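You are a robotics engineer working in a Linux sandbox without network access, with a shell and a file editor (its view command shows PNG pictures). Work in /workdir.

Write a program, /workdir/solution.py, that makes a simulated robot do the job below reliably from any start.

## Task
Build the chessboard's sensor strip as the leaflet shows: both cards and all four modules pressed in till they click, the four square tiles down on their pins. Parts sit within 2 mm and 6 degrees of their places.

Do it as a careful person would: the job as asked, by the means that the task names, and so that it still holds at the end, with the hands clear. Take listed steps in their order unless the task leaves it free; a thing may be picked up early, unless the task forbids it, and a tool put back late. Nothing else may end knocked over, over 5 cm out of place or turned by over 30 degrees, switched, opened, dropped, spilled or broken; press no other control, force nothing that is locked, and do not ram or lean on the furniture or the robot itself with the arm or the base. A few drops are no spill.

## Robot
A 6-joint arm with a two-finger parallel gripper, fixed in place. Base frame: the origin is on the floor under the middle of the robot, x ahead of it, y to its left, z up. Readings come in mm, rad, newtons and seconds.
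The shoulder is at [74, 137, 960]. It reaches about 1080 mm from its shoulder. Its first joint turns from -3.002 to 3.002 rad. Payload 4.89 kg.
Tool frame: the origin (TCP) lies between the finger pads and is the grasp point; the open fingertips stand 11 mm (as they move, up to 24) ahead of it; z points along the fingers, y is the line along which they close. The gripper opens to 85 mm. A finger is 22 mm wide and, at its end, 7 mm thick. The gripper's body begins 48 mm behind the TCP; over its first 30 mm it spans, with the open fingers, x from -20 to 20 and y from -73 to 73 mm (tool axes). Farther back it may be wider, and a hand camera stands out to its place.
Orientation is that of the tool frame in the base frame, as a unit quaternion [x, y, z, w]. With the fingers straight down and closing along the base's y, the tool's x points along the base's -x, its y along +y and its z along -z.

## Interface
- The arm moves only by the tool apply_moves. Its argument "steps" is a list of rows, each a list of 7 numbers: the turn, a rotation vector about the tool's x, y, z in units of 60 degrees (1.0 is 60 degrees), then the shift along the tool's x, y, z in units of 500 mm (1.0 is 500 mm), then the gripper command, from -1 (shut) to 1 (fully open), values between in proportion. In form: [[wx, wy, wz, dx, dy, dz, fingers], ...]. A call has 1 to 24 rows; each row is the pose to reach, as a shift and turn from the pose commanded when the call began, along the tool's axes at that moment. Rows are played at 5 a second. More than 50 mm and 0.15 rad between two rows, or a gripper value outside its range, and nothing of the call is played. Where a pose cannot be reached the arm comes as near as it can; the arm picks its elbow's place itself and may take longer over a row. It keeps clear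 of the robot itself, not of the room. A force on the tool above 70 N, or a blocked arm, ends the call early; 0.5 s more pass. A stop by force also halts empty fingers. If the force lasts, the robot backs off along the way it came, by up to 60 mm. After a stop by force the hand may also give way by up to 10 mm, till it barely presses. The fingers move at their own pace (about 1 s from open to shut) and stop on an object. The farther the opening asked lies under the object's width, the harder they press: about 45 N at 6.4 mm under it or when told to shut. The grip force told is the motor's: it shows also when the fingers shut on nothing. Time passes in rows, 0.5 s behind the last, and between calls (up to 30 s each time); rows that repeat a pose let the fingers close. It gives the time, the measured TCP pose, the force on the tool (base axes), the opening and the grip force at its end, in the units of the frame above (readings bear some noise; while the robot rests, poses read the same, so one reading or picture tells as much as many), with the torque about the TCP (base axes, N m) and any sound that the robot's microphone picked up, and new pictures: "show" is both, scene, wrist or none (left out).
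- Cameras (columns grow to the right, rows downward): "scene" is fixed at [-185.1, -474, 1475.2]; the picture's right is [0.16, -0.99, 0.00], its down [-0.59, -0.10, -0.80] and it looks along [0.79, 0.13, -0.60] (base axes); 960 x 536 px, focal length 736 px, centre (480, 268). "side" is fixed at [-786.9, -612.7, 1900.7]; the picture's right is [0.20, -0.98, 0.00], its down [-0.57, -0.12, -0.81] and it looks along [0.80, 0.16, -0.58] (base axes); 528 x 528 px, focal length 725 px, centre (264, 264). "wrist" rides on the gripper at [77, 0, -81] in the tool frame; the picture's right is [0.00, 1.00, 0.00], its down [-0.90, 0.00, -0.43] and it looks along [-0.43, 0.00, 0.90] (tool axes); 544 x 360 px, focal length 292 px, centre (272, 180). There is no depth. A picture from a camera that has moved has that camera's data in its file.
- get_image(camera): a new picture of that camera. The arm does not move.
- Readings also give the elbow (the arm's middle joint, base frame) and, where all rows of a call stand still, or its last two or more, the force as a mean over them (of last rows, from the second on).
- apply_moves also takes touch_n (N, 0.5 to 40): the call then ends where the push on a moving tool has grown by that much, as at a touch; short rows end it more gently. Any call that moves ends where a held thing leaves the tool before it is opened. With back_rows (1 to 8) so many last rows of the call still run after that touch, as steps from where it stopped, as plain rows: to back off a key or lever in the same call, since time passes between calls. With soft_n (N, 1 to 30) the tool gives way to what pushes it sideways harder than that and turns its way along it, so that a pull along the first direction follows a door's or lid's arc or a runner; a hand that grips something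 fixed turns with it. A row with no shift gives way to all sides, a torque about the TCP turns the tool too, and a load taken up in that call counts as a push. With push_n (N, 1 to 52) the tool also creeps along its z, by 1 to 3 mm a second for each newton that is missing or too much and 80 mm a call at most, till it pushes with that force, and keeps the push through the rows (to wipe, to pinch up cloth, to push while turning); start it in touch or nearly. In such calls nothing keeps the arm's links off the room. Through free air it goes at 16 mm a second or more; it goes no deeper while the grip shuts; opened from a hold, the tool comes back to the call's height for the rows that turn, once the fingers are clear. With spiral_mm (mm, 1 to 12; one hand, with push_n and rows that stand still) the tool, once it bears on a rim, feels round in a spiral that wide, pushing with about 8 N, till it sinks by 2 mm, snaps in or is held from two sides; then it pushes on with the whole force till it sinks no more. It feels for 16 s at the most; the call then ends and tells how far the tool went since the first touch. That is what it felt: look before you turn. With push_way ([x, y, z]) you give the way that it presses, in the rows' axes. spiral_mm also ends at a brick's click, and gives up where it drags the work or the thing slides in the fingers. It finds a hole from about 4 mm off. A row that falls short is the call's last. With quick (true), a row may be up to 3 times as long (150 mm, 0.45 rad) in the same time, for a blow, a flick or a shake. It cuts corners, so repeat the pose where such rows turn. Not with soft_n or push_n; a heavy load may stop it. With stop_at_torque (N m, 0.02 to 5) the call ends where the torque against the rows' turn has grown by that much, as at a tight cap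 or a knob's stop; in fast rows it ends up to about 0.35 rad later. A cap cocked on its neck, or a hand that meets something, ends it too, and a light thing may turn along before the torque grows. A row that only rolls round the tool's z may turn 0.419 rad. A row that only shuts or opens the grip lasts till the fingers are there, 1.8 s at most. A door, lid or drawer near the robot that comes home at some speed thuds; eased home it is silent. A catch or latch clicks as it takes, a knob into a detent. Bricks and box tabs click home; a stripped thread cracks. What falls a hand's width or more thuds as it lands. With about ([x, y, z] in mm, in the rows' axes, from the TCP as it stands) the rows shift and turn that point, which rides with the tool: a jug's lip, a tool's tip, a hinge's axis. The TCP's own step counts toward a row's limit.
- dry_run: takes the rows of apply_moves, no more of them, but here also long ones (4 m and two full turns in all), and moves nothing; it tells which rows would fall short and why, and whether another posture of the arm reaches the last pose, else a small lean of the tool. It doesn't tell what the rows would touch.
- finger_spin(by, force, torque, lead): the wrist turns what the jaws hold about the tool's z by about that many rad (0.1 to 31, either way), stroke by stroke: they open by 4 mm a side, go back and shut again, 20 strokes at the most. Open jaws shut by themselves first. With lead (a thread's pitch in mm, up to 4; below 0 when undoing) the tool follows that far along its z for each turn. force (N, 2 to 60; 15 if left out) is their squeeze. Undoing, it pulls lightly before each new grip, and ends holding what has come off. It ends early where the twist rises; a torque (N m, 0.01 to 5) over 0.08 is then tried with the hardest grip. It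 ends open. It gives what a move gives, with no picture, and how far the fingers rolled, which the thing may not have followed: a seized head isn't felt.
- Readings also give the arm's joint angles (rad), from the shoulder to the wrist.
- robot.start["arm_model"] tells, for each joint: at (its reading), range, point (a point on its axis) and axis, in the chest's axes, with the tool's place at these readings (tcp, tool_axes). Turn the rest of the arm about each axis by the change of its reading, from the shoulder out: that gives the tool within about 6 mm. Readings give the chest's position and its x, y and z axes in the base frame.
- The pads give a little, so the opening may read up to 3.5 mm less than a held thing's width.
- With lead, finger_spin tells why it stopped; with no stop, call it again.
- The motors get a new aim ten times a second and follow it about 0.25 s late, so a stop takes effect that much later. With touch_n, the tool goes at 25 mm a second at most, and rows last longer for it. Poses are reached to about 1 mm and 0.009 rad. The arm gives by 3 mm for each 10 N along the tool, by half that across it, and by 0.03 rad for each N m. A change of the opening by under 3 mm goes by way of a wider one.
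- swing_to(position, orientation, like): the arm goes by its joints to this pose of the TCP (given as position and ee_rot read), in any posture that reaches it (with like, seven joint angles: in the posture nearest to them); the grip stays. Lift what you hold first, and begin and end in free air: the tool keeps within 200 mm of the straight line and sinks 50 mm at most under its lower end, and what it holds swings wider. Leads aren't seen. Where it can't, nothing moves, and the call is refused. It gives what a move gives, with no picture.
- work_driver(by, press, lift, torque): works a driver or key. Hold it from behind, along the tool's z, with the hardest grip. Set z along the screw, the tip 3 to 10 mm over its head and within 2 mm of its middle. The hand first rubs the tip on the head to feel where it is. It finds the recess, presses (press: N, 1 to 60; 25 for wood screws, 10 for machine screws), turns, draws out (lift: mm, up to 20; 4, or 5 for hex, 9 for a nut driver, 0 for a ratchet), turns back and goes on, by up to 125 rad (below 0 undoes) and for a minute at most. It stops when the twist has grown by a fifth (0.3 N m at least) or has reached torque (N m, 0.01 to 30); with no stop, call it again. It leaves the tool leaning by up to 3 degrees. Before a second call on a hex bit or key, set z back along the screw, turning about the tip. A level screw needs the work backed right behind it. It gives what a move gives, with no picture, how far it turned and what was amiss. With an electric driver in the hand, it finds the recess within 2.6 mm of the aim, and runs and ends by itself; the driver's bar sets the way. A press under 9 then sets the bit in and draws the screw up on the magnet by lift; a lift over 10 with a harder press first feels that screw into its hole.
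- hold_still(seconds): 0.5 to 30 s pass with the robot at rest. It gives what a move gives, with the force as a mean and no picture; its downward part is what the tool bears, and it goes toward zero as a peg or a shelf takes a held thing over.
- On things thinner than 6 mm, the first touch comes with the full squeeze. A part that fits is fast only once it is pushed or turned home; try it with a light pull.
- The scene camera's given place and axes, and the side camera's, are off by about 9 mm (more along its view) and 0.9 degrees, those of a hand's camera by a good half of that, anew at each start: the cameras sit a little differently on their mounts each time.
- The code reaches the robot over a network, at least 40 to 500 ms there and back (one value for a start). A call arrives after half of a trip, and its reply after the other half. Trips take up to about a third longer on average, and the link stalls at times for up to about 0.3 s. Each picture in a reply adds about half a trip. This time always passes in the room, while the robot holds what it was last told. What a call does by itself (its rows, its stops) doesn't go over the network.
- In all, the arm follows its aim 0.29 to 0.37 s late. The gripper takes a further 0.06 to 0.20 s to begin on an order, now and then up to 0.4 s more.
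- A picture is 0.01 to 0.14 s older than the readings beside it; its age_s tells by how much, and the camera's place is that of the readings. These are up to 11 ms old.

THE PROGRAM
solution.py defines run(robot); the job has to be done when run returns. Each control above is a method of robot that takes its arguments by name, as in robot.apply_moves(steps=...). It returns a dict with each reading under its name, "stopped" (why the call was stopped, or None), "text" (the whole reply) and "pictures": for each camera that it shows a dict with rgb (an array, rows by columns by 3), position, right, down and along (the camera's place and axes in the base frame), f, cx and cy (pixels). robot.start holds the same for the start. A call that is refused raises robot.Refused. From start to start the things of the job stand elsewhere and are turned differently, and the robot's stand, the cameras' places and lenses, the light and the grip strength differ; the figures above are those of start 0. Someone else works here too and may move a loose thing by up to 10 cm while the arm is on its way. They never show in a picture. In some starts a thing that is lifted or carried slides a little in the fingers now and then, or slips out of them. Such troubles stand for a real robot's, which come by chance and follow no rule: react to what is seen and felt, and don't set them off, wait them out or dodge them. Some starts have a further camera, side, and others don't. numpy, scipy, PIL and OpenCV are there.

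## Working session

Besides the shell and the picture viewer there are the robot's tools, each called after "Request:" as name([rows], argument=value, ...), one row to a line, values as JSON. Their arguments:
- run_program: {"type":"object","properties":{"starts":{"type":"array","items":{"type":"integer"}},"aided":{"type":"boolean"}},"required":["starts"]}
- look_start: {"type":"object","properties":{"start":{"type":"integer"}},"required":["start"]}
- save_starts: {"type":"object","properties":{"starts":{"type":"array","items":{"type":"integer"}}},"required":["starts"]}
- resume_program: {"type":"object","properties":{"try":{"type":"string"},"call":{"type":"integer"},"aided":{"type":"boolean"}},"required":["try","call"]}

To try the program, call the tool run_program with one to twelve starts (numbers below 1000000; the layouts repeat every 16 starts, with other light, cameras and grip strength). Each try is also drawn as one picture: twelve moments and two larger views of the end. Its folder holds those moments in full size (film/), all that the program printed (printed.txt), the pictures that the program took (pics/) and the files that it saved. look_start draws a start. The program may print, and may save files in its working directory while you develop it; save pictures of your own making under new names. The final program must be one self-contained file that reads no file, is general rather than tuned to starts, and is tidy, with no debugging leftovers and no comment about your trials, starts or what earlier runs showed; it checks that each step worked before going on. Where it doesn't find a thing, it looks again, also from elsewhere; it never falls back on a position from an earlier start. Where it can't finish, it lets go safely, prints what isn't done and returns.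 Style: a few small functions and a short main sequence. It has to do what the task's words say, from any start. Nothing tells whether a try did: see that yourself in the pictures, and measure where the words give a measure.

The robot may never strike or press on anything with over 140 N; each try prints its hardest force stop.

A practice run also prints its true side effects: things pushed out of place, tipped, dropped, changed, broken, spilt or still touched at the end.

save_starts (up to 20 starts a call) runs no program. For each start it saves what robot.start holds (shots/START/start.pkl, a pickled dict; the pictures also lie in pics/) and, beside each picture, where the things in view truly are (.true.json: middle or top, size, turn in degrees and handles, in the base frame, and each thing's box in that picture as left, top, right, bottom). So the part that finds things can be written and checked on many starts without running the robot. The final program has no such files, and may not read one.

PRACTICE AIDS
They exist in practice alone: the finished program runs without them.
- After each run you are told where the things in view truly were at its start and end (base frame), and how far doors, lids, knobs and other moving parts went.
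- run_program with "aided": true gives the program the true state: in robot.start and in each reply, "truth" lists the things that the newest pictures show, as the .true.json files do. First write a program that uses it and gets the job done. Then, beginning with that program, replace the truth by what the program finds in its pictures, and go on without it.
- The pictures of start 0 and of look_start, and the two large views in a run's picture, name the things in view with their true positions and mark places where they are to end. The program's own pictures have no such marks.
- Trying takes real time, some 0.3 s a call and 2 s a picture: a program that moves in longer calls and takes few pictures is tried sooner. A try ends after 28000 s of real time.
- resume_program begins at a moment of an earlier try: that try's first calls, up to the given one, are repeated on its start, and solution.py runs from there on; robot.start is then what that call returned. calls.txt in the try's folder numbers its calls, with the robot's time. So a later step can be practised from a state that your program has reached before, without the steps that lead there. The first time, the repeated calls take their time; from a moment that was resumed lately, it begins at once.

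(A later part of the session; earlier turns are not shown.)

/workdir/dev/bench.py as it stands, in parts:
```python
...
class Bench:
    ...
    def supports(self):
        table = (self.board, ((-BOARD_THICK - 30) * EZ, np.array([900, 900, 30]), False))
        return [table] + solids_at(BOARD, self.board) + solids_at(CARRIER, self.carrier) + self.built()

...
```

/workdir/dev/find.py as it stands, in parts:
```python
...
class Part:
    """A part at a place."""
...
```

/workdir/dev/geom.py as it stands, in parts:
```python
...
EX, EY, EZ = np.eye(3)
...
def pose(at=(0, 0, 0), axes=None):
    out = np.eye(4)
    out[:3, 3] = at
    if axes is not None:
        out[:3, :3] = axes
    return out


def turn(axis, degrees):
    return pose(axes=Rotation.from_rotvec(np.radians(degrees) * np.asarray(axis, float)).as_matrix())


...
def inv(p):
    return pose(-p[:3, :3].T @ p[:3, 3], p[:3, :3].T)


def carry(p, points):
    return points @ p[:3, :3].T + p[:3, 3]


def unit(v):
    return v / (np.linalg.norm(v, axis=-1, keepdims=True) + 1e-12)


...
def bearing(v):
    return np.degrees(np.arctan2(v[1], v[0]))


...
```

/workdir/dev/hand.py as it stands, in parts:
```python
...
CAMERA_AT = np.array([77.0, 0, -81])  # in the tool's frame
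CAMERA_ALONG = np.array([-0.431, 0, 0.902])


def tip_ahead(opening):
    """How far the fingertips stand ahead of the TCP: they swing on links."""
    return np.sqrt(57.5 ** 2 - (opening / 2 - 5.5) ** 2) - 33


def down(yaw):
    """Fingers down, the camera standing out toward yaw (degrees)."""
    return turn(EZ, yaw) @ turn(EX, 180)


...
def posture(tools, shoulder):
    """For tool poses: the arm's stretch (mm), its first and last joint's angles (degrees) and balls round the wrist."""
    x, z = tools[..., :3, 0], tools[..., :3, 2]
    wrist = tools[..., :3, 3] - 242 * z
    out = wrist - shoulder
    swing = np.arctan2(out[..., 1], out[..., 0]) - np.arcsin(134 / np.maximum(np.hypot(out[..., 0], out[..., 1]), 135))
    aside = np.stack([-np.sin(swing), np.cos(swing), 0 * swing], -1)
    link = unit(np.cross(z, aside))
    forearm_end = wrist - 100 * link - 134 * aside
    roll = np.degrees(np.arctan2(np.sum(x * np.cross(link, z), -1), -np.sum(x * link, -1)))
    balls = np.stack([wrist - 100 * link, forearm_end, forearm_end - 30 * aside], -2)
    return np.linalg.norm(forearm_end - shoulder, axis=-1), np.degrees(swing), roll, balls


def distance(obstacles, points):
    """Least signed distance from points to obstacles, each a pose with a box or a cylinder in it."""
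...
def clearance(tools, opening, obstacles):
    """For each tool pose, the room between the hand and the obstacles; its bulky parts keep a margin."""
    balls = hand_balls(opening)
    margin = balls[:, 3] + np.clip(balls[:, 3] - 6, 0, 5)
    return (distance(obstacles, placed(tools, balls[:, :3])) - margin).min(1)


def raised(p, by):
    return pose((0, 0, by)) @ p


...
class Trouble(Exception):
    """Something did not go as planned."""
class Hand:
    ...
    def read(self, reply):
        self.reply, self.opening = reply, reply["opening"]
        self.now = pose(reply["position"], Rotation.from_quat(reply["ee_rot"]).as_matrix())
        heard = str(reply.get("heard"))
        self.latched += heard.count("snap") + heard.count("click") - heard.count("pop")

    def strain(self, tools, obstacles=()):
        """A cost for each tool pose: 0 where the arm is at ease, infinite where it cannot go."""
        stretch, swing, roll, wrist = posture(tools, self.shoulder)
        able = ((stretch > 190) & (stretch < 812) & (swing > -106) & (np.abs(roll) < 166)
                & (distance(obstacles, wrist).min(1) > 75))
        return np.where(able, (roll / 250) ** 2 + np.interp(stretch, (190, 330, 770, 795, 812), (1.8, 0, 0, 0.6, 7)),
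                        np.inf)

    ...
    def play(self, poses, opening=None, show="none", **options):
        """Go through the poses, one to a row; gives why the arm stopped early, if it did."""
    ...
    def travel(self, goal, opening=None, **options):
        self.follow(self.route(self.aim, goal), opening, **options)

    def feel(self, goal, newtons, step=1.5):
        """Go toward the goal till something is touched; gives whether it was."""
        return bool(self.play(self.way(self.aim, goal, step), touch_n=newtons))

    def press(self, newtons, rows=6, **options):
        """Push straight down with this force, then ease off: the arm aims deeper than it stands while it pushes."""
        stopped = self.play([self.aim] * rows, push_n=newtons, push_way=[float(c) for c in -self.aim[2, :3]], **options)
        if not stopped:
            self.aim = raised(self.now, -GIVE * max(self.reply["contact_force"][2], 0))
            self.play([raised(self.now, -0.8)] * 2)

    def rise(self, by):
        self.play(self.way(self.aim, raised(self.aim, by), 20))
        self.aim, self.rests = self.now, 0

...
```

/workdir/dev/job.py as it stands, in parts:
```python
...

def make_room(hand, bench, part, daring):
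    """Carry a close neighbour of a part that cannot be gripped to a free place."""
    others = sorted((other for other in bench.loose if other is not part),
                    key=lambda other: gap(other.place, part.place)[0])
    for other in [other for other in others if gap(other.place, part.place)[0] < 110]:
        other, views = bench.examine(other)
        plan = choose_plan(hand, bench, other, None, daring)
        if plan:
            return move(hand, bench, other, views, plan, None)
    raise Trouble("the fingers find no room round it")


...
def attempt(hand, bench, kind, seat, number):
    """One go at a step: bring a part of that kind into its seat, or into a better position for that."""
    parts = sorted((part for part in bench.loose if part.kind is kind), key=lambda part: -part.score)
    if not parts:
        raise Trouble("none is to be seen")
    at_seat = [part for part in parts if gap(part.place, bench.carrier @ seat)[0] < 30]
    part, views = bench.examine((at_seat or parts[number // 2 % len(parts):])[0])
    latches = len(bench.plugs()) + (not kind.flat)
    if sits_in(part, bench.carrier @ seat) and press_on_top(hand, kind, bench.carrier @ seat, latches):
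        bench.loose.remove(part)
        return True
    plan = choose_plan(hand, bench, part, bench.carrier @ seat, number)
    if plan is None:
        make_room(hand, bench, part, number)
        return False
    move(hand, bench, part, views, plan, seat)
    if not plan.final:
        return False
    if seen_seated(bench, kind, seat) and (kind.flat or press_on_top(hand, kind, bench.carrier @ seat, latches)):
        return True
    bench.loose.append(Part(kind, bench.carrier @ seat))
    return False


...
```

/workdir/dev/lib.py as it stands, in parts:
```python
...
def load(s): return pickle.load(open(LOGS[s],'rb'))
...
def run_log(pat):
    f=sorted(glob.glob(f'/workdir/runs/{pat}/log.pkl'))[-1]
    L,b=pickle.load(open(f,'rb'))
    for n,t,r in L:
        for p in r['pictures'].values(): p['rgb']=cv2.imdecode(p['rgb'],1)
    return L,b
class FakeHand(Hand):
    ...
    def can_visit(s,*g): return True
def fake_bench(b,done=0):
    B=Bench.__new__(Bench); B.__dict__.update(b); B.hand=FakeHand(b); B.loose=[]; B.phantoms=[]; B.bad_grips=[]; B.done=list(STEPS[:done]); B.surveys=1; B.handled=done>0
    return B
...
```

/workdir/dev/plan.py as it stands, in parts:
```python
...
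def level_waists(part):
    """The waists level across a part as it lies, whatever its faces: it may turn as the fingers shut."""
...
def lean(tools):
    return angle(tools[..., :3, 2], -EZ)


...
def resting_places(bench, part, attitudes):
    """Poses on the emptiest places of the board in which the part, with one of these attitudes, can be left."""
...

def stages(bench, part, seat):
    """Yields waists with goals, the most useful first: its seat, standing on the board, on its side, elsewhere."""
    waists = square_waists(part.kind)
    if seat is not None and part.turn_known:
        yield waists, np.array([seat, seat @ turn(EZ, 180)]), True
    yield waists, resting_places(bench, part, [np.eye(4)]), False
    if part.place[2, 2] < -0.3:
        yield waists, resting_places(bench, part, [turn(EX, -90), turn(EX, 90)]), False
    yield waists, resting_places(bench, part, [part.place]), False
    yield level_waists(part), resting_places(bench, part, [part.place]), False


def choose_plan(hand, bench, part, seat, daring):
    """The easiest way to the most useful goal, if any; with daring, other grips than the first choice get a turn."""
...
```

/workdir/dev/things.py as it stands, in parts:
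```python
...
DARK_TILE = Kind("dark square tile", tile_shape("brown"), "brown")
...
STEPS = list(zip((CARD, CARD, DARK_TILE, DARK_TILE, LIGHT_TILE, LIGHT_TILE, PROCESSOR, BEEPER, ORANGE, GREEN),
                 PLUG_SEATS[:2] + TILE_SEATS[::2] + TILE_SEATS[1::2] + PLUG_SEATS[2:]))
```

View /workdir/runs/029_start4006/film.png

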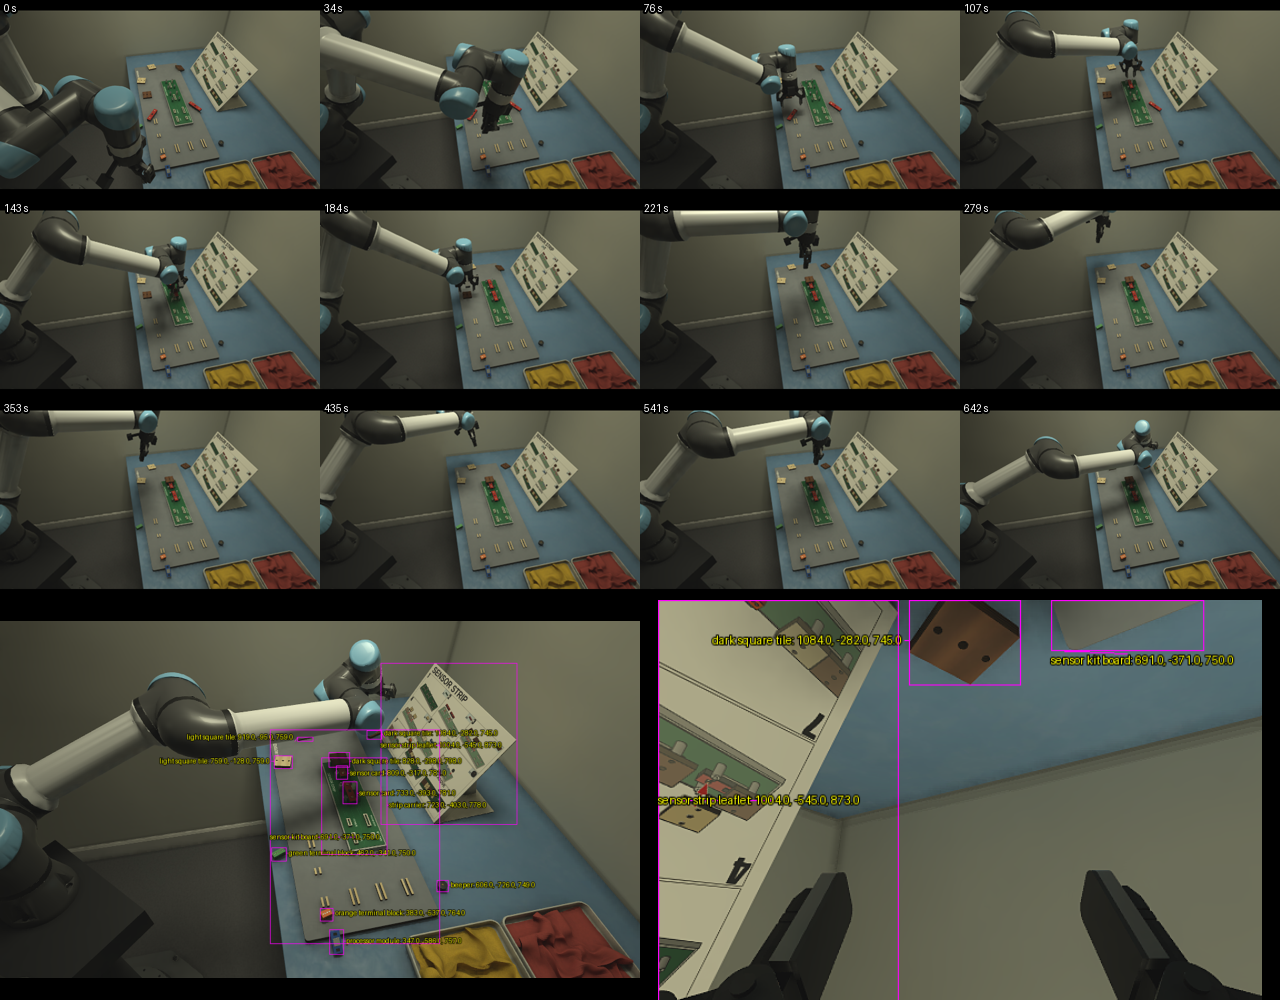

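```bash
cd /workdir; python - <<'P'
import cv2,json,numpy as np,glob,os
def proj(j,p):
    d=np.array(p)-j['position']; z=d@j['along']; return int(j['cx']+j['f']*(d@j['right'])/z),int(j['cy']+j['f']*(d@j['down'])/z),z
rows=[]
for run,a,b,lo,hi in (('029_start4006',(1026,-265,756),(1084,-282,745),92,114),('029_start4004',(1006,-141,757),(1097,-155,745),100,135)):
    ims=[]
    for f in sorted(glob.glob(f'runs/{run}/pics/*_wrist.png')):
        n=int(os.path.basename(f)[:3])
        if not lo<=n<=hi: continue
        j=json.load(open(f[:-4]+'.json')); im=cv2.imread(f)
        pa,pb=proj(j,a),proj(j,b)
        if not(pa[2]>0 and -50<pa[0]<600 and -50<pa[1]<400): continue
        cv2.drawMarker(im,pa[:2],(0,255,0),0,14,2); cv2.drawMarker(im,pb[:2],(0,0,255),0,14,2)
        cv2.putText(im,f'{run[-4:]} #{n} cam {np.round(j["position"]).astype(int).tolist()}',(5,20),0,.6,(0,255,255),2); ims.append(cv2.resize(im,(408,270)))
    ims=(ims+[np.zeros_like(ims[0])]*6)[:6]; rows+=[np.hstack(ims[:3]),np.hstack(ims[3:])]
cv2.imwrite('/tmp/far.png',np.vstack(rows))
P
```

```text
(no output)
```

View /tmp/far.png

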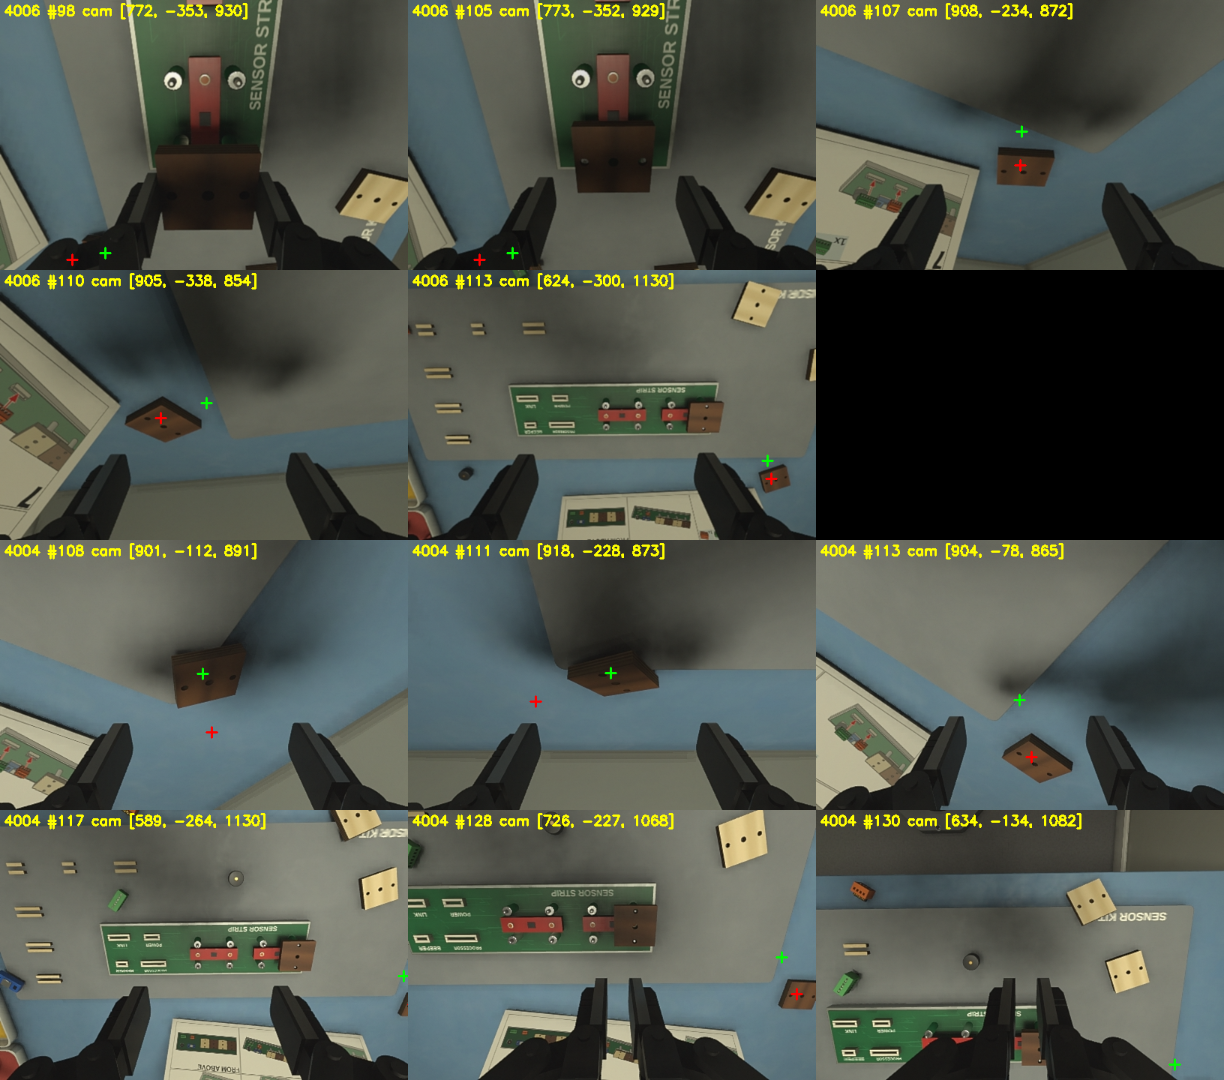

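```bash
cd /workdir/dev; cat > t_far.py <<'P'
from lib import *
for run,mid in (('027_start2004',(1097,-155)),('027_start2006',(1084,-282))):
    if run[-1]!=sys.argv[1]: continue
    b=run_log(run)[1]; out=unit(np.array(mid)-(60,0))
    for reach in (1020,1035,1050,1065):
        row=[]
        for yaw in range(0,90,15):
            B=fake_bench(b,3); at=np.r_[(60,0)+out*reach,B.board[2,3]-14]
            part=Part(DARK_TILE,pose(at)@turn(EZ,bearing(out)+yaw)); B.loose=[part]
            if distance(B.supports()[1:],carry(part.place,DARK_TILE.shape.spots)).min()<0: row.append(' board'); continue
            r=choose_plan(B.hand,B,part,B.carrier@STEPS[3][1],0)
            row.append('  none' if r is None else '%s%3d'%('fin' if r.final else 'lvl' if r.slack>4 else 'rst',lean(part.place@r.grip)))
        print(run,reach,*row,flush=True)
P
(python t_far.py 4 > /tmp/f4.txt & python t_far.py 6 > /tmp/f6.txt; wait); cat /tmp/f4.txt /tmp/f6.txt
```

```text
027_start2004 1020 fin 32 fin 32 fin 32   none   none fin 32
027_start2004 1035 fin 32   none   none   none   none   none
027_start2004 1050   none   none   none   none   none   none
027_start2004 1065   none   none   none   none   none   none
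027_start2006 1020  board  board  board  board  board  board
027_start2006 1035   none  board   none   none   none   none
027_start2006 1050   none   none   none   none   none   none
027_start2006 1065   none   none   none   none   none   none
```

```bash
cd /workdir/dev; mkdir -p /tmp/dev_bak_029 && cp *.py /tmp/dev_bak_029/; cat > /tmp/drag.py <<'P'
FILES=['geom','hand','things','vision','find','bench','plan','job']
S={f:open(f'/workdir/dev/{f}.py').read() for f in FILES}
def rep(a,b):
    hits=[f for f in FILES if a in S[f]]
    assert len(hits)==1 and S[hits[0]].count(a)==1,(a,hits)
    S[hits[0]]=S[hits[0]].replace(a,b)
rep('''    """For tool poses: the arm's stretch (mm), its first and last joint's angles (degrees) and balls round the wrist."""''',
'''    """For tool poses: the arm's stretch (mm), its first and last joint's angles (degrees) and points in its end."""''')
rep('''    balls = np.stack([wrist - 100 * link, forearm_end, forearm_end - 30 * aside], -2)
    return np.linalg.norm(forearm_end - shoulder, axis=-1), np.degrees(swing), roll, balls''',
'''    forearm = [forearm_end + back * unit(shoulder - forearm_end) for back in (0, 80, 160)]
    points = np.stack([wrist - 100 * link, forearm_end - 30 * aside] + forearm, -2)
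    return np.linalg.norm(forearm_end - shoulder, axis=-1), np.degrees(swing), roll, points''')
rep('''        stretch, swing, roll, wrist = posture(tools, self.shoulder)
        able = ((stretch > 190) & (stretch < 812) & (swing > -106) & (np.abs(roll) < 166)
                & (distance(obstacles, wrist).min(1) > 75))
        return np.where(able, (roll / 250) ** 2 + np.interp(stretch, (190, 330, 770, 795, 812), (1.8, 0, 0, 0.6, 7)),
                        np.inf)''',
'''        stretch, swing, roll, points = posture(tools, self.shoulder)
        clear = np.all(distance(obstacles, points) > ARM_MARGINS, 1)
        able = clear & (stretch > 190) & (stretch < 812) & (swing > -106) & (np.abs(roll) < 166)
        costs = (roll / 250) ** 2 + np.interp(stretch, (190, 330, 770, 795, 812), (1.8, 0, 0, 0.6, 7))
        return np.where(able, costs, np.inf)''')
rep('''CAMERA_ALONG = np.array([-0.431, 0, 0.902])
''','''CAMERA_ALONG = np.array([-0.431, 0, 0.902])
ARM_MARGINS = (70, 55, 55, 52, 52)  # the room needed round the points in the wrist and the forearm
''')
rep('''    def press(self, newtons, rows=6, **options):
        """Push straight down with this force, then ease off: the arm aims deeper than it stands while it pushes."""
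        stopped = self.play([self.aim] * rows, push_n=newtons, push_way=[float(c) for c in -self.aim[2, :3]], **options)
''','''    def press(self, newtons, rows=6, shift=np.zeros(3), **options):
        """Push straight down with this force, perhaps wiping along a shift; then ease off, as the arm aims deeper."""
        poses = [pose(share * shift) @ self.aim for share in np.clip(np.linspace(-0.4, 1.1, rows), 0, 1)]
        stopped = self.play(poses, push_n=newtons, push_way=[float(c) for c in -self.aim[2, :3]], **options)
''')
rep('''def stages(bench, part, seat):''','''def far_off(hand, part):
    return np.linalg.norm(part.middle - hand.shoulder) > 980


def stages(bench, part, seat):''')
rep('''    yield level_waists(part), resting_places(bench, part, [part.place]), False
''','''    if not far_off(bench.hand, part):
        yield level_waists(part), resting_places(bench, part, [part.place]), False
''')
S['plan']+='''

def way_nearer(hand, top, obstacles):
    """The level shift that brings a part's top, given as points, nearest to the robot without meeting anything."""
    inward = bearing(hand.shoulder - top.mean(0))
    choices = np.array(list(itertools.product(range(-70, 71, 10), range(20, 91, 10))))
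    shifts = np.array([length * turn(EZ, inward + aside)[:3, 0] for aside, length in choices])
    rooms = [distance(obstacles, top + share * shifts[:, None]).min(1) for share in (0.25, 0.5, 0.75, 1)]
    gains = choices[:, 1] * np.cos(np.radians(choices[:, 0]))
    return shifts[np.argmax(gains - 8 * np.maximum(8 - np.min(rooms, 0), 0))]


def choose_drag(hand, bench, part):
    """A tool pose with the shut fingertips on top of a far part, and the shift that draws it nearer; or None."""
    kind, obstacles, outward = part.kind, bench.obstacles(but=part), unit((part.middle - hand.shoulder) * (1, 1, 0))
    spots = kind.shape.spots[kind.shape.normals @ part.place[2, :3] > 0.7]
    top, insets = carry(part.place, spots), np.sort(kind.half - np.abs(spots - kind.middle), 1)[:, 1]
    shift, askew = way_nearer(hand, top, obstacles), np.cross(top - part.middle, outward)[:, 2]
    usable = (insets > 3) & ((top - part.middle) @ outward < 2)
    costs, tools = [], []
    tips = np.array([(x, y, tip_ahead(0)) for x in (-11, 0, 11) for y in (-7, 0, 7)])
    for aside, tilt, roll in itertools.product((0, 10, 20), range(15, 56, 4), range(0, 360, 90)):
        tool = turn(EZ, bearing(outward) + aside) @ turn(EY, -tilt) @ down(roll)
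        heights = tips @ tool[2, :3]
        tools += [pose(spot) @ tool @ pose(-tips[heights < heights.min() + 0.1].mean(0)) for spot in top[usable]]
        costs += list(40 / insets[usable] + (askew[usable] / 12) ** 2 + (tilt / 40) ** 2)
    tools = np.array(tools).reshape(-1, 4, 4)
    costs += hand.strain(tools, obstacles) if len(tools) else 0
    for tool in [tools[k] for k in np.argsort(costs)[:400] if np.isfinite(costs[k])]:
        way = np.array([pose(share * shift) @ tool for share in (0, 0.33, 0.67, 1)] + [raised(tool, 30)])
        free = clearance(way, 0, obstacles).min() > 2 and np.isfinite(hand.strain(way, obstacles)).all()
        if free and hand.can_visit(tool):
            return tool, shift
    return None
'''
rep('''def make_room(hand, bench, part, daring):''','''def draw_nearer(hand, bench, part):
    """Drag a part that lies too far for a grip toward the robot; gives whether the fingertips could get to it."""
    drag = choose_drag(hand, bench, part)
    if drag:
        tool, shift = drag
        hand.travel(raised(tool, 14), 0)
        hand.feel(raised(tool, -4), 2)
        hand.press(6, 24, shift)
        hand.rise(20)
        bench.loose[bench.loose.index(part)] = Part(part.kind, pose(shift) @ part.place, part.score)
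    return bool(drag)


def make_room(hand, bench, part, daring):''')
rep('''    if plan is None:
        make_room(hand, bench, part, number)
        return False''','''    if plan is None:
        if not (far_off(hand, part) and draw_nearer(hand, bench, part)):
            make_room(hand, bench, part, number)
        return False''')
rep('''raise Trouble("the fingers find no room round it")''','''raise Trouble("it is out of reach, or the fingers find no room round it")''')
for f in FILES: open(f'/workdir/dev/{f}.py','w').write(S[f])
P
python /tmp/drag.py; cat > t_far2.py <<'P'
from lib import *
for run,mid in (('027_start2004',(1097,-155)),('027_start2006',(1084,-282))):
    if run[-1]!=sys.argv[1]: continue
    b=run_log(run)[1]; out=unit(np.array(mid)-(60,0))
    for reach in (1035,1050,1065,1080,1090,1100):
        for yaw in (0,45):
            B=fake_bench(b,3); at=np.r_[(60,0)+out*reach,B.board[2,3]-14]
            part=Part(DARK_TILE,pose(at)@turn(EZ,bearing(out)+yaw)); B.loose=[part]
            if distance(B.supports()[1:],carry(part.place,DARK_TILE.shape.spots)).min()<0: continue
            t=time.process_time(); r=choose_drag(B.hand,B,part); t=time.process_time()-t
            if r is None: print(run,reach,yaw,'none'); continue
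            tool,shift=r; st,sw,ro,pts=posture(tool,B.hand.shoulder)
            new=Part(DARK_TILE,pose(shift)@part.place); B.loose=[new]; p=choose_plan(B.hand,B,new,B.carrier@STEPS[3][1],0)
            print(run[-4:],reach,yaw,'lean %d stretch %d roll %d h %d'%(lean(tool),st,ro,pts[0,2]),'tip',carry(inv(part.place)@tool,tip_ahead(0)*EZ).round(),'shift',shift[:2].round(),'->',round(np.hypot(*(new.middle[:2]-(60,0)))),p and (p.final,round(lean(new.place@p.grip))),round(t,1),flush=True)
P
(python t_far2.py 4 > /tmp/f4.txt 2>&1 & python t_far2.py 6 > /tmp/f6.txt 2>&1; wait); cat /tmp/f4.txt /tmp/f6.txt
```

```text
2004 1035 0 lean 43 stretch 779 roll -6 h 885 tip [ 7. -1. 17.] shift [-63.  50.] -> 967 (True, 16) 1.6
2004 1035 45 lean 43 stretch 778 roll -6 h 885 tip [ 4. -4. 17.] shift [-70.  56.] -> 958 (True, 16) 1.6
2004 1050 0 lean 43 stretch 794 roll -6 h 885 tip [ 7. -1. 17.] shift [-70.  56.] -> 973 (True, 16) 1.6
2004 1050 45 lean 43 stretch 794 roll -6 h 885 tip [ 4. -4. 17.] shift [-70.  56.] -> 973 (True, 24) 1.3
2004 1065 0 lean 47 stretch 794 roll 83 h 864 tip [-3. -1. 15.] shift [-79.  43.] -> 981 (True, 24) 1.1
2004 1065 45 lean 47 stretch 791 roll 83 h 864 tip [-4.  4. 15.] shift [-79.  43.] -> 981 (True, 24) 1.2
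2004 1080 0 lean 47 stretch 800 roll 83 h 864 tip [-11.  -1.  15.] shift [-79.  43.] -> 996 (True, 24) 1.2
2004 1080 45 lean 47 stretch 793 roll 83 h 864 tip [-13.  13.  15.] shift [-85.  29.] -> 991 (True, 32) 1.2
2004 1090 0 lean 47 stretch 810 roll 83 h 864 tip [-11.  -1.  15.] shift [-85.  29.] -> 1001 (True, 24) 1.2
2004 1090 45 lean 47 stretch 799 roll 83 h 864 tip [-16.  16.  15.] shift [-85.  29.] -> 1001 None 1.1
027_start2004 1100 0 none
2004 1100 45 lean 47 stretch 809 roll 84 h 864 tip [-16.  16.  15.] shift [-89.  13.] -> 1010 None 1.0
2006 1035 0 lean 39 stretch 785 roll 83 h 898 tip [ 4. -1. 14.] shift [-52. -73.] -> 1008 (True, 24) 1.5
2006 1035 45 lean 39 stretch 784 roll 83 h 898 tip [ 2. -2. 14.] shift [-52. -73.] -> 1008 None 1.4
2006 1050 0 lean 43 stretch 792 roll 83 h 881 tip [ 4. -1. 15.] shift [-64. -63.] -> 1008 (True, 24) 1.4
2006 1050 45 lean 43 stretch 791 roll 83 h 881 tip [ 2. -2. 15.] shift [-64. -63.] -> 1008 None 1.1
2006 1065 0 lean 47 stretch 794 roll 83 h 863 tip [-3. -1. 15.] shift [-74. -51.] -> 1010 (True, 24) 1.5
2006 1065 45 lean 47 stretch 791 roll 83 h 863 tip [-4.  4. 15.] shift [-74. -51.] -> 1010 None 1.1
2006 1080 0 lean 47 stretch 800 roll 83 h 863 tip [-11.  -1.  15.] shift [-82. -37.] -> 1013 (True, 24) 1.5
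2006 1080 45 lean 47 stretch 794 roll 83 h 863 tip [-13.  13.  15.] shift [-82. -37.] -> 1013 None 1.3
2006 1090 0 lean 47 stretch 810 roll 83 h 863 tip [-11.  -1.  15.] shift [-77. -20.] -> 1022 (True, 32) 1.2
2006 1090 45 lean 47 stretch 808 roll 84 h 863 tip [-10.  10.  15.] shift [-87. -23.] -> 1013 None 1.3
027_start2006 1100 0 none
2006 1100 45 lean 47 stretch 809 roll 83 h 863 tip [-19.  13.  15.] shift [-80.  -6.] -> 1025 None 1.7
```

```bash
cd /workdir && md5sum solution.py /tmp/final_v1.py && wc -l dev/*.py && cat dev/mkd.sh && cat dev/plan.py
```

```text
97b782700ad127e52130ec0831e6593a  solution.py
97b782700ad127e52130ec0831e6593a  /tmp/final_v1.py
    40 dev/base.py
   227 dev/bench.py
    41 dev/carrier_fit.py
    89 dev/dbg.py
   347 dev/find.py
    45 dev/fit0.py
   182 dev/geom.py
   228 dev/hand.py
    13 dev/inj.py
   269 dev/job.py
    11 dev/judge.py
    39 dev/lib.py
     9 dev/lvl.py
   194 dev/plan.py
    24 dev/show.py
    12 dev/t1.py
    22 dev/t10.py
    15 dev/t11.py
    14 dev/t12.py
    10 dev/t2.py
    69 dev/t3.py
    36 dev/t4.py
    13 dev/t5.py
    11 dev/t6.py
    33 dev/t7.py
    19 dev/t8.py
    23 dev/t9.py
    38 dev/t_beep.py
    33 dev/t_blade.py
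    25 dev/t_blade2.py
     5 dev/t_board.py
    15 dev/t_body.py
    32 dev/t_body2.py
    18 dev/t_cal100.py
    17 dev/t_calall.py
    43 dev/t_data.py
    13 dev/t_far.py
    14 dev/t_far2.py
    12 dev/t_g103.py
    29 dev/t_hand.py
    29 dev/t_latch.py
    18 dev/t_m3013.py
    27 dev/t_mc.py
     4 dev/t_mc2.py
     9 dev/t_mc3.py
    60 dev/t_phys.py
    65 dev/t_phys2.py
    22 dev/t_plan.py
    20 dev/t_pose.py
     7 dev/t_s2.py
    12 dev/t_s8.py
    23 dev/t_seek.py
    13 dev/t_seek2.py
     9 dev/t_short.py
     6 dev/t_short2.py
     6 dev/t_where.py
   145 dev/things.py
   132 dev/vision.py
  2936 total
#!/bin/bash
/workdir/dev/mk.sh geom hand things vision find bench plan job "$@"; cd /tmp && python -c "
import sys; sys.path.insert(0,'/workdir'); import solution"
# ---------------------------------------------------------------- choosing a grip

BACK_OFF = 35.0  # how far behind its grip the open hand begins and ends

# A waist is a place to hold a part by: a frame in the part whose y the fingers close along, the half sizes in that
# frame, how far the shut fingers' opening may be from its width, and a cost.
Waist = namedtuple("Waist", "frame half slack cost")
# A plan is a grip (the tool's pose in the part's frame), the fingers' openings, and a goal: seat or resting place.
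Plan = namedtuple("Plan", "grip width slack opening goal final")


def square_waists(kind):
    """The waists between two faces of a part."""
    if kind.round:
        waists = [Waist(pose(kind.middle) @ turn(EZ, spin), (2, *kind.half[1:]), 3.5, 0) for spin in range(0, 180, 30)]
    else:
        waists = [Waist(pose(kind.middle), kind.half, 3.5, 0),
                  Waist(pose(kind.middle) @ turn(EZ, 90), kind.half[[1, 0, 2]], 3.5, 0.6)]
    if not kind.flat:
        blade = kind.shape.solids[0][1]
        waists.append(Waist(pose(kind.crown / 2 * EZ) @ turn(EX, 90), (blade[0], kind.crown / 2, blade[1]), 3.5, 1))
    return waists


def level_waists(part):
    """The waists level across a part as it lies, whatever its faces: it may turn as the fingers shut."""
    waists = []
    for yaw in range(0, 180, 15):
        frame = inv(part.place) @ pose(part.middle) @ turn(EZ, yaw)
        _, y, z = carry(inv(frame), part.kind.shape.at).T
        width, height = np.ptp(y), min(z[y < y.min() + 1].mean(), z[y > y.max() - 1].mean())
        if width < OPEN - 7:
            waists.append(Waist(frame @ pose((0, y.min() + width / 2, height)),
                                (2, width / 2, 3), width - 6, width / 20))
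    return waists


def grips(frame, half):
    """The grips of one waist, as poses in the part's frame, each with a cost for a poor hold."""
    length, tip = half[0], tip_ahead(2 * half[1])
    face = carry(frame, np.array([(x, 0, z) for x in spread(-length, length, 2) for z in spread(-half[2], half[2], 1)]))
    choices = np.array(list(itertools.product([a for a in range(-24, 25, 8) if a == 0 or abs(a) < length - 8],
                                              np.arange(-1.5, 8, 1.25))))
    pitches = np.array([frame @ turn(EY, pitch) @ down(yaw) for pitch in range(-176, 180, 8) for yaw in (0, 180)])
    poses = (pitches[:, None] @ np.array([pose((0, 0, deep - tip)) for _, deep in choices])).copy()
    poses[..., :3, 3] += choices[:, :1] * frame[:3, 0]
    poses, choices = poses.reshape(-1, 4, 4), np.tile(choices, (len(pitches), 1))
    local = (face - poses[:, None, :3, 3]) @ poses[:, :3, :3]
    hold = np.sum((np.abs(local[..., 0]) < 11) & (local[..., 2] < tip), 1) / min(len(face), 11 * 2 * half[2])
    costs = 4 * np.clip(1 - hold, 0, 1) ** 2 + (choices[:, 0] / 16) ** 2 - 0.04 * choices[:, 1]
    return poses[hold > 0.25], costs[hold > 0.25]


def lean(tools):
    return angle(tools[..., :3, 2], -EZ)


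def effort(hand, tools, obstacles):
    """A cost for the arm's posture at each tool pose and on the ways up and back from it."""
    strains = [hand.strain(tools, obstacles), hand.strain(raised(tools, 50)), hand.strain(backed(tools, BACK_OFF))]
    return np.where(lean(tools) < 66, np.max(strains, 0) + (lean(tools) / 40) ** 2, np.inf)


def crowding(tools, width, opening, obstacles):
    """A cost for the lack of room at each tool pose: in along the open fingers, straight up with them shut."""
    room = np.full(len(tools), 9.0)
    checks = [(tools, width)] + [(backed(tools, by), opening) for by in (0, 12, BACK_OFF)]
    for poses, gape in checks + [(raised(tools, by), width) for by in (12, 30)]:
        if np.any(room > 0.6):
            room[room > 0.6] = np.minimum(room[room > 0.6], clearance(poses[room > 0.6], gape, obstacles))
    return np.where(room > 0.6, 2.5 * np.clip(1 - room / 3, 0, 1) ** 2, np.inf)


def resting_places(bench, part, attitudes):
    """Poses on the emptiest places of the board in which the part, with one of these attitudes, can be left."""
    kind = part.kind
    spots = carry(bench.board, np.array([(x, y, 0) for x in range(-240, 321, 20) for y in range(-120, 101, 20)]))
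    room = distance(bench.obstacles(but=part)[2:], spots + 5 * EZ)
    costs = (np.where(room > kind.radius + 8, -np.minimum(room, kind.radius + 45), np.inf)
             + CHANCE.uniform(0, 4, len(spots)))
    costs += (np.abs(np.linalg.norm(spots - bench.hand.shoulder, axis=1) - 640) / 12
              + np.linalg.norm(spots - part.middle, axis=1) / 50)
    places = []
    for _ in range(3):
        spot = spots[costs.argmin()]
        costs += 100 * (np.linalg.norm(spots - spot, axis=1) < 70)
        for attitude in attitudes:
            lying = pose(axes=attitude[:3, :3]) @ pose(-kind.middle)
            lying = raised(lying, -carry(lying, kind.corners)[:, 2].min())
            places += [pose(spot) @ turn(EZ, yaw) @ lying for yaw in range(0, 360, 30)]
    return np.array(places)


def plans_for(hand, part, poses, costs, width, opening, goals, most_lean, obstacles):
    """Yields (cost, grip, goal) for the best few of these grips that are possible at both ends."""
    leaning = lean(goals[:, None] @ poses)
    costs = np.where(leaning < most_lean,
                     costs + effort(hand, part.place @ poses, obstacles) + (leaning / 30) ** 2, np.inf)
    order, best = np.argsort(costs.min(0)), np.inf
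    for batch in (order[first:first + 60] for first in range(0, len(order), 60)):
        if costs[:, batch[0]].min() >= best - 1:
            return
        totals = costs[:, batch] + crowding(part.place @ poses[batch], width, opening, obstacles)
        g, k = np.nonzero(np.isfinite(totals))
        if len(g):
            totals = totals[g, k] + effort(hand, goals[g] @ poses[batch[k]], obstacles)
            for picks in np.array_split(np.argsort(totals)[:120], 4):
                if len(picks):
                    marks = totals[picks] + crowding(goals[g[picks]] @ poses[batch[k[picks]]],
                                                     width, opening, obstacles)
                    best, n = min(best, marks.min()), picks[marks.argmin()]
                    yield marks.min(), poses[batch[k[n]]], goals[g[n]]


def way_out(bench, part):
    """The shift that frees a part that lies partly under a tile; None if it can be lifted straight up."""
    ways = np.array([EZ] + [unit(side * axis + 0.1 * EZ) for axis in part.place[:3, :2].T for side in (-1, 1)])
    ways = ways[ways[:, 2] > 0]
    swept = carry(part.place, part.kind.shape.spots) + ways[:, None, None] * np.arange(5, 36, 5)[:, None, None]
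    rubs = np.mean(distance(bench.roof(), swept) < -2, (1, 2))
    return 35 * ways[rubs.argmin()] if rubs[0] > rubs.min() + 0.005 else None


def far_off(hand, part):
    return np.linalg.norm(part.middle - hand.shoulder) > 980


def stages(bench, part, seat):
    """Yields waists with goals, the most useful first: its seat, standing on the board, on its side, elsewhere."""
    waists = square_waists(part.kind)
    if seat is not None and part.turn_known:
        yield waists, np.array([seat, seat @ turn(EZ, 180)]), True
    yield waists, resting_places(bench, part, [np.eye(4)]), False
    if part.place[2, 2] < -0.3:
        yield waists, resting_places(bench, part, [turn(EX, -90), turn(EX, 90)]), False
    yield waists, resting_places(bench, part, [part.place]), False
    if not far_off(bench.hand, part):
        yield level_waists(part), resting_places(bench, part, [part.place]), False


def choose_plan(hand, bench, part, seat, daring):
    """The easiest way to the most useful goal, if any; with daring, other grips than the first choice get a turn."""
    obstacles = bench.obstacles(but=part)
    failed = [bad[:3, 1] for bad in bench.bad_grips if gap(bad, part.place)[0] < 45]
    for waists, goals, final in stages(bench, part, seat):
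        plans = []
        for waist in waists:
            (poses, costs), width = grips(waist.frame, waist.half), 2 * waist.half[1]
            costs += waist.cost + 2.5 * sum(abs(closing @ (part.place @ waist.frame)[:3, 1]) > 0.95
                                            for closing in failed)
            for opening in {min(OPEN, width + margin) for margin in (15, 7)}:
                extra = 6 / (opening - width) + CHANCE.uniform(0, 0.5 * daring)
                found = plans_for(hand, part, poses, costs + extra, width, opening,
                                  goals, 38 if final else 60, obstacles)
                plans += [(cost, Plan(grip, width, waist.slack, opening, goal, final)) for cost, grip, goal in found]
        for cost, plan in sorted(plans, key=lambda pair: pair[0])[:15]:
            start, end = part.place @ plan.grip, plan.goal @ plan.grip
            if cost < (7 + 0.5 * daring if final else 20) and hand.can_visit(backed(start, BACK_OFF), start, end):
                return plan
    return None


def way_nearer(hand, top, obstacles):
    """The level shift that brings a part's top, given as points, nearest to the robot without meeting anything."""
    inward = bearing(hand.shoulder - top.mean(0))
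    choices = np.array(list(itertools.product(range(-70, 71, 10), range(20, 91, 10))))
    shifts = np.array([length * turn(EZ, inward + aside)[:3, 0] for aside, length in choices])
    rooms = [distance(obstacles, top + share * shifts[:, None]).min(1) for share in (0.25, 0.5, 0.75, 1)]
    gains = choices[:, 1] * np.cos(np.radians(choices[:, 0]))
    return shifts[np.argmax(gains - 8 * np.maximum(8 - np.min(rooms, 0), 0))]


def choose_drag(hand, bench, part):
    """A tool pose with the shut fingertips on top of a far part, and the shift that draws it nearer; or None."""
    kind, obstacles, outward = part.kind, bench.obstacles(but=part), unit((part.middle - hand.shoulder) * (1, 1, 0))
    spots = kind.shape.spots[kind.shape.normals @ part.place[2, :3] > 0.7]
    top, insets = carry(part.place, spots), np.sort(kind.half - np.abs(spots - kind.middle), 1)[:, 1]
    shift, askew = way_nearer(hand, top, obstacles), np.cross(top - part.middle, outward)[:, 2]
    usable = (insets > 3) & ((top - part.middle) @ outward < 2)
    costs, tools = [], []
    tips = np.array([(x, y, tip_ahead(0)) for x in (-11, 0, 11) for y in (-7, 0, 7)])
    for aside, tilt, roll in itertools.product((0, 10, 20), range(15, 56, 4), range(0, 360, 90)):
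        tool = turn(EZ, bearing(outward) + aside) @ turn(EY, -tilt) @ down(roll)
        heights = tips @ tool[2, :3]
        tools += [pose(spot) @ tool @ pose(-tips[heights < heights.min() + 0.1].mean(0)) for spot in top[usable]]
        costs += list(40 / insets[usable] + (askew[usable] / 12) ** 2 + (tilt / 40) ** 2)
    tools = np.array(tools).reshape(-1, 4, 4)
    costs += hand.strain(tools, obstacles) if len(tools) else 0
    for tool in [tools[k] for k in np.argsort(costs)[:400] if np.isfinite(costs[k])]:
        way = np.array([pose(share * shift) @ tool for share in (0, 0.33, 0.67, 1)] + [raised(tool, 30)])
        free = clearance(way, 0, obstacles).min() > 2 and np.isfinite(hand.strain(way, obstacles)).all()
        if free and hand.can_visit(tool):
            return tool, shift
    return None
```

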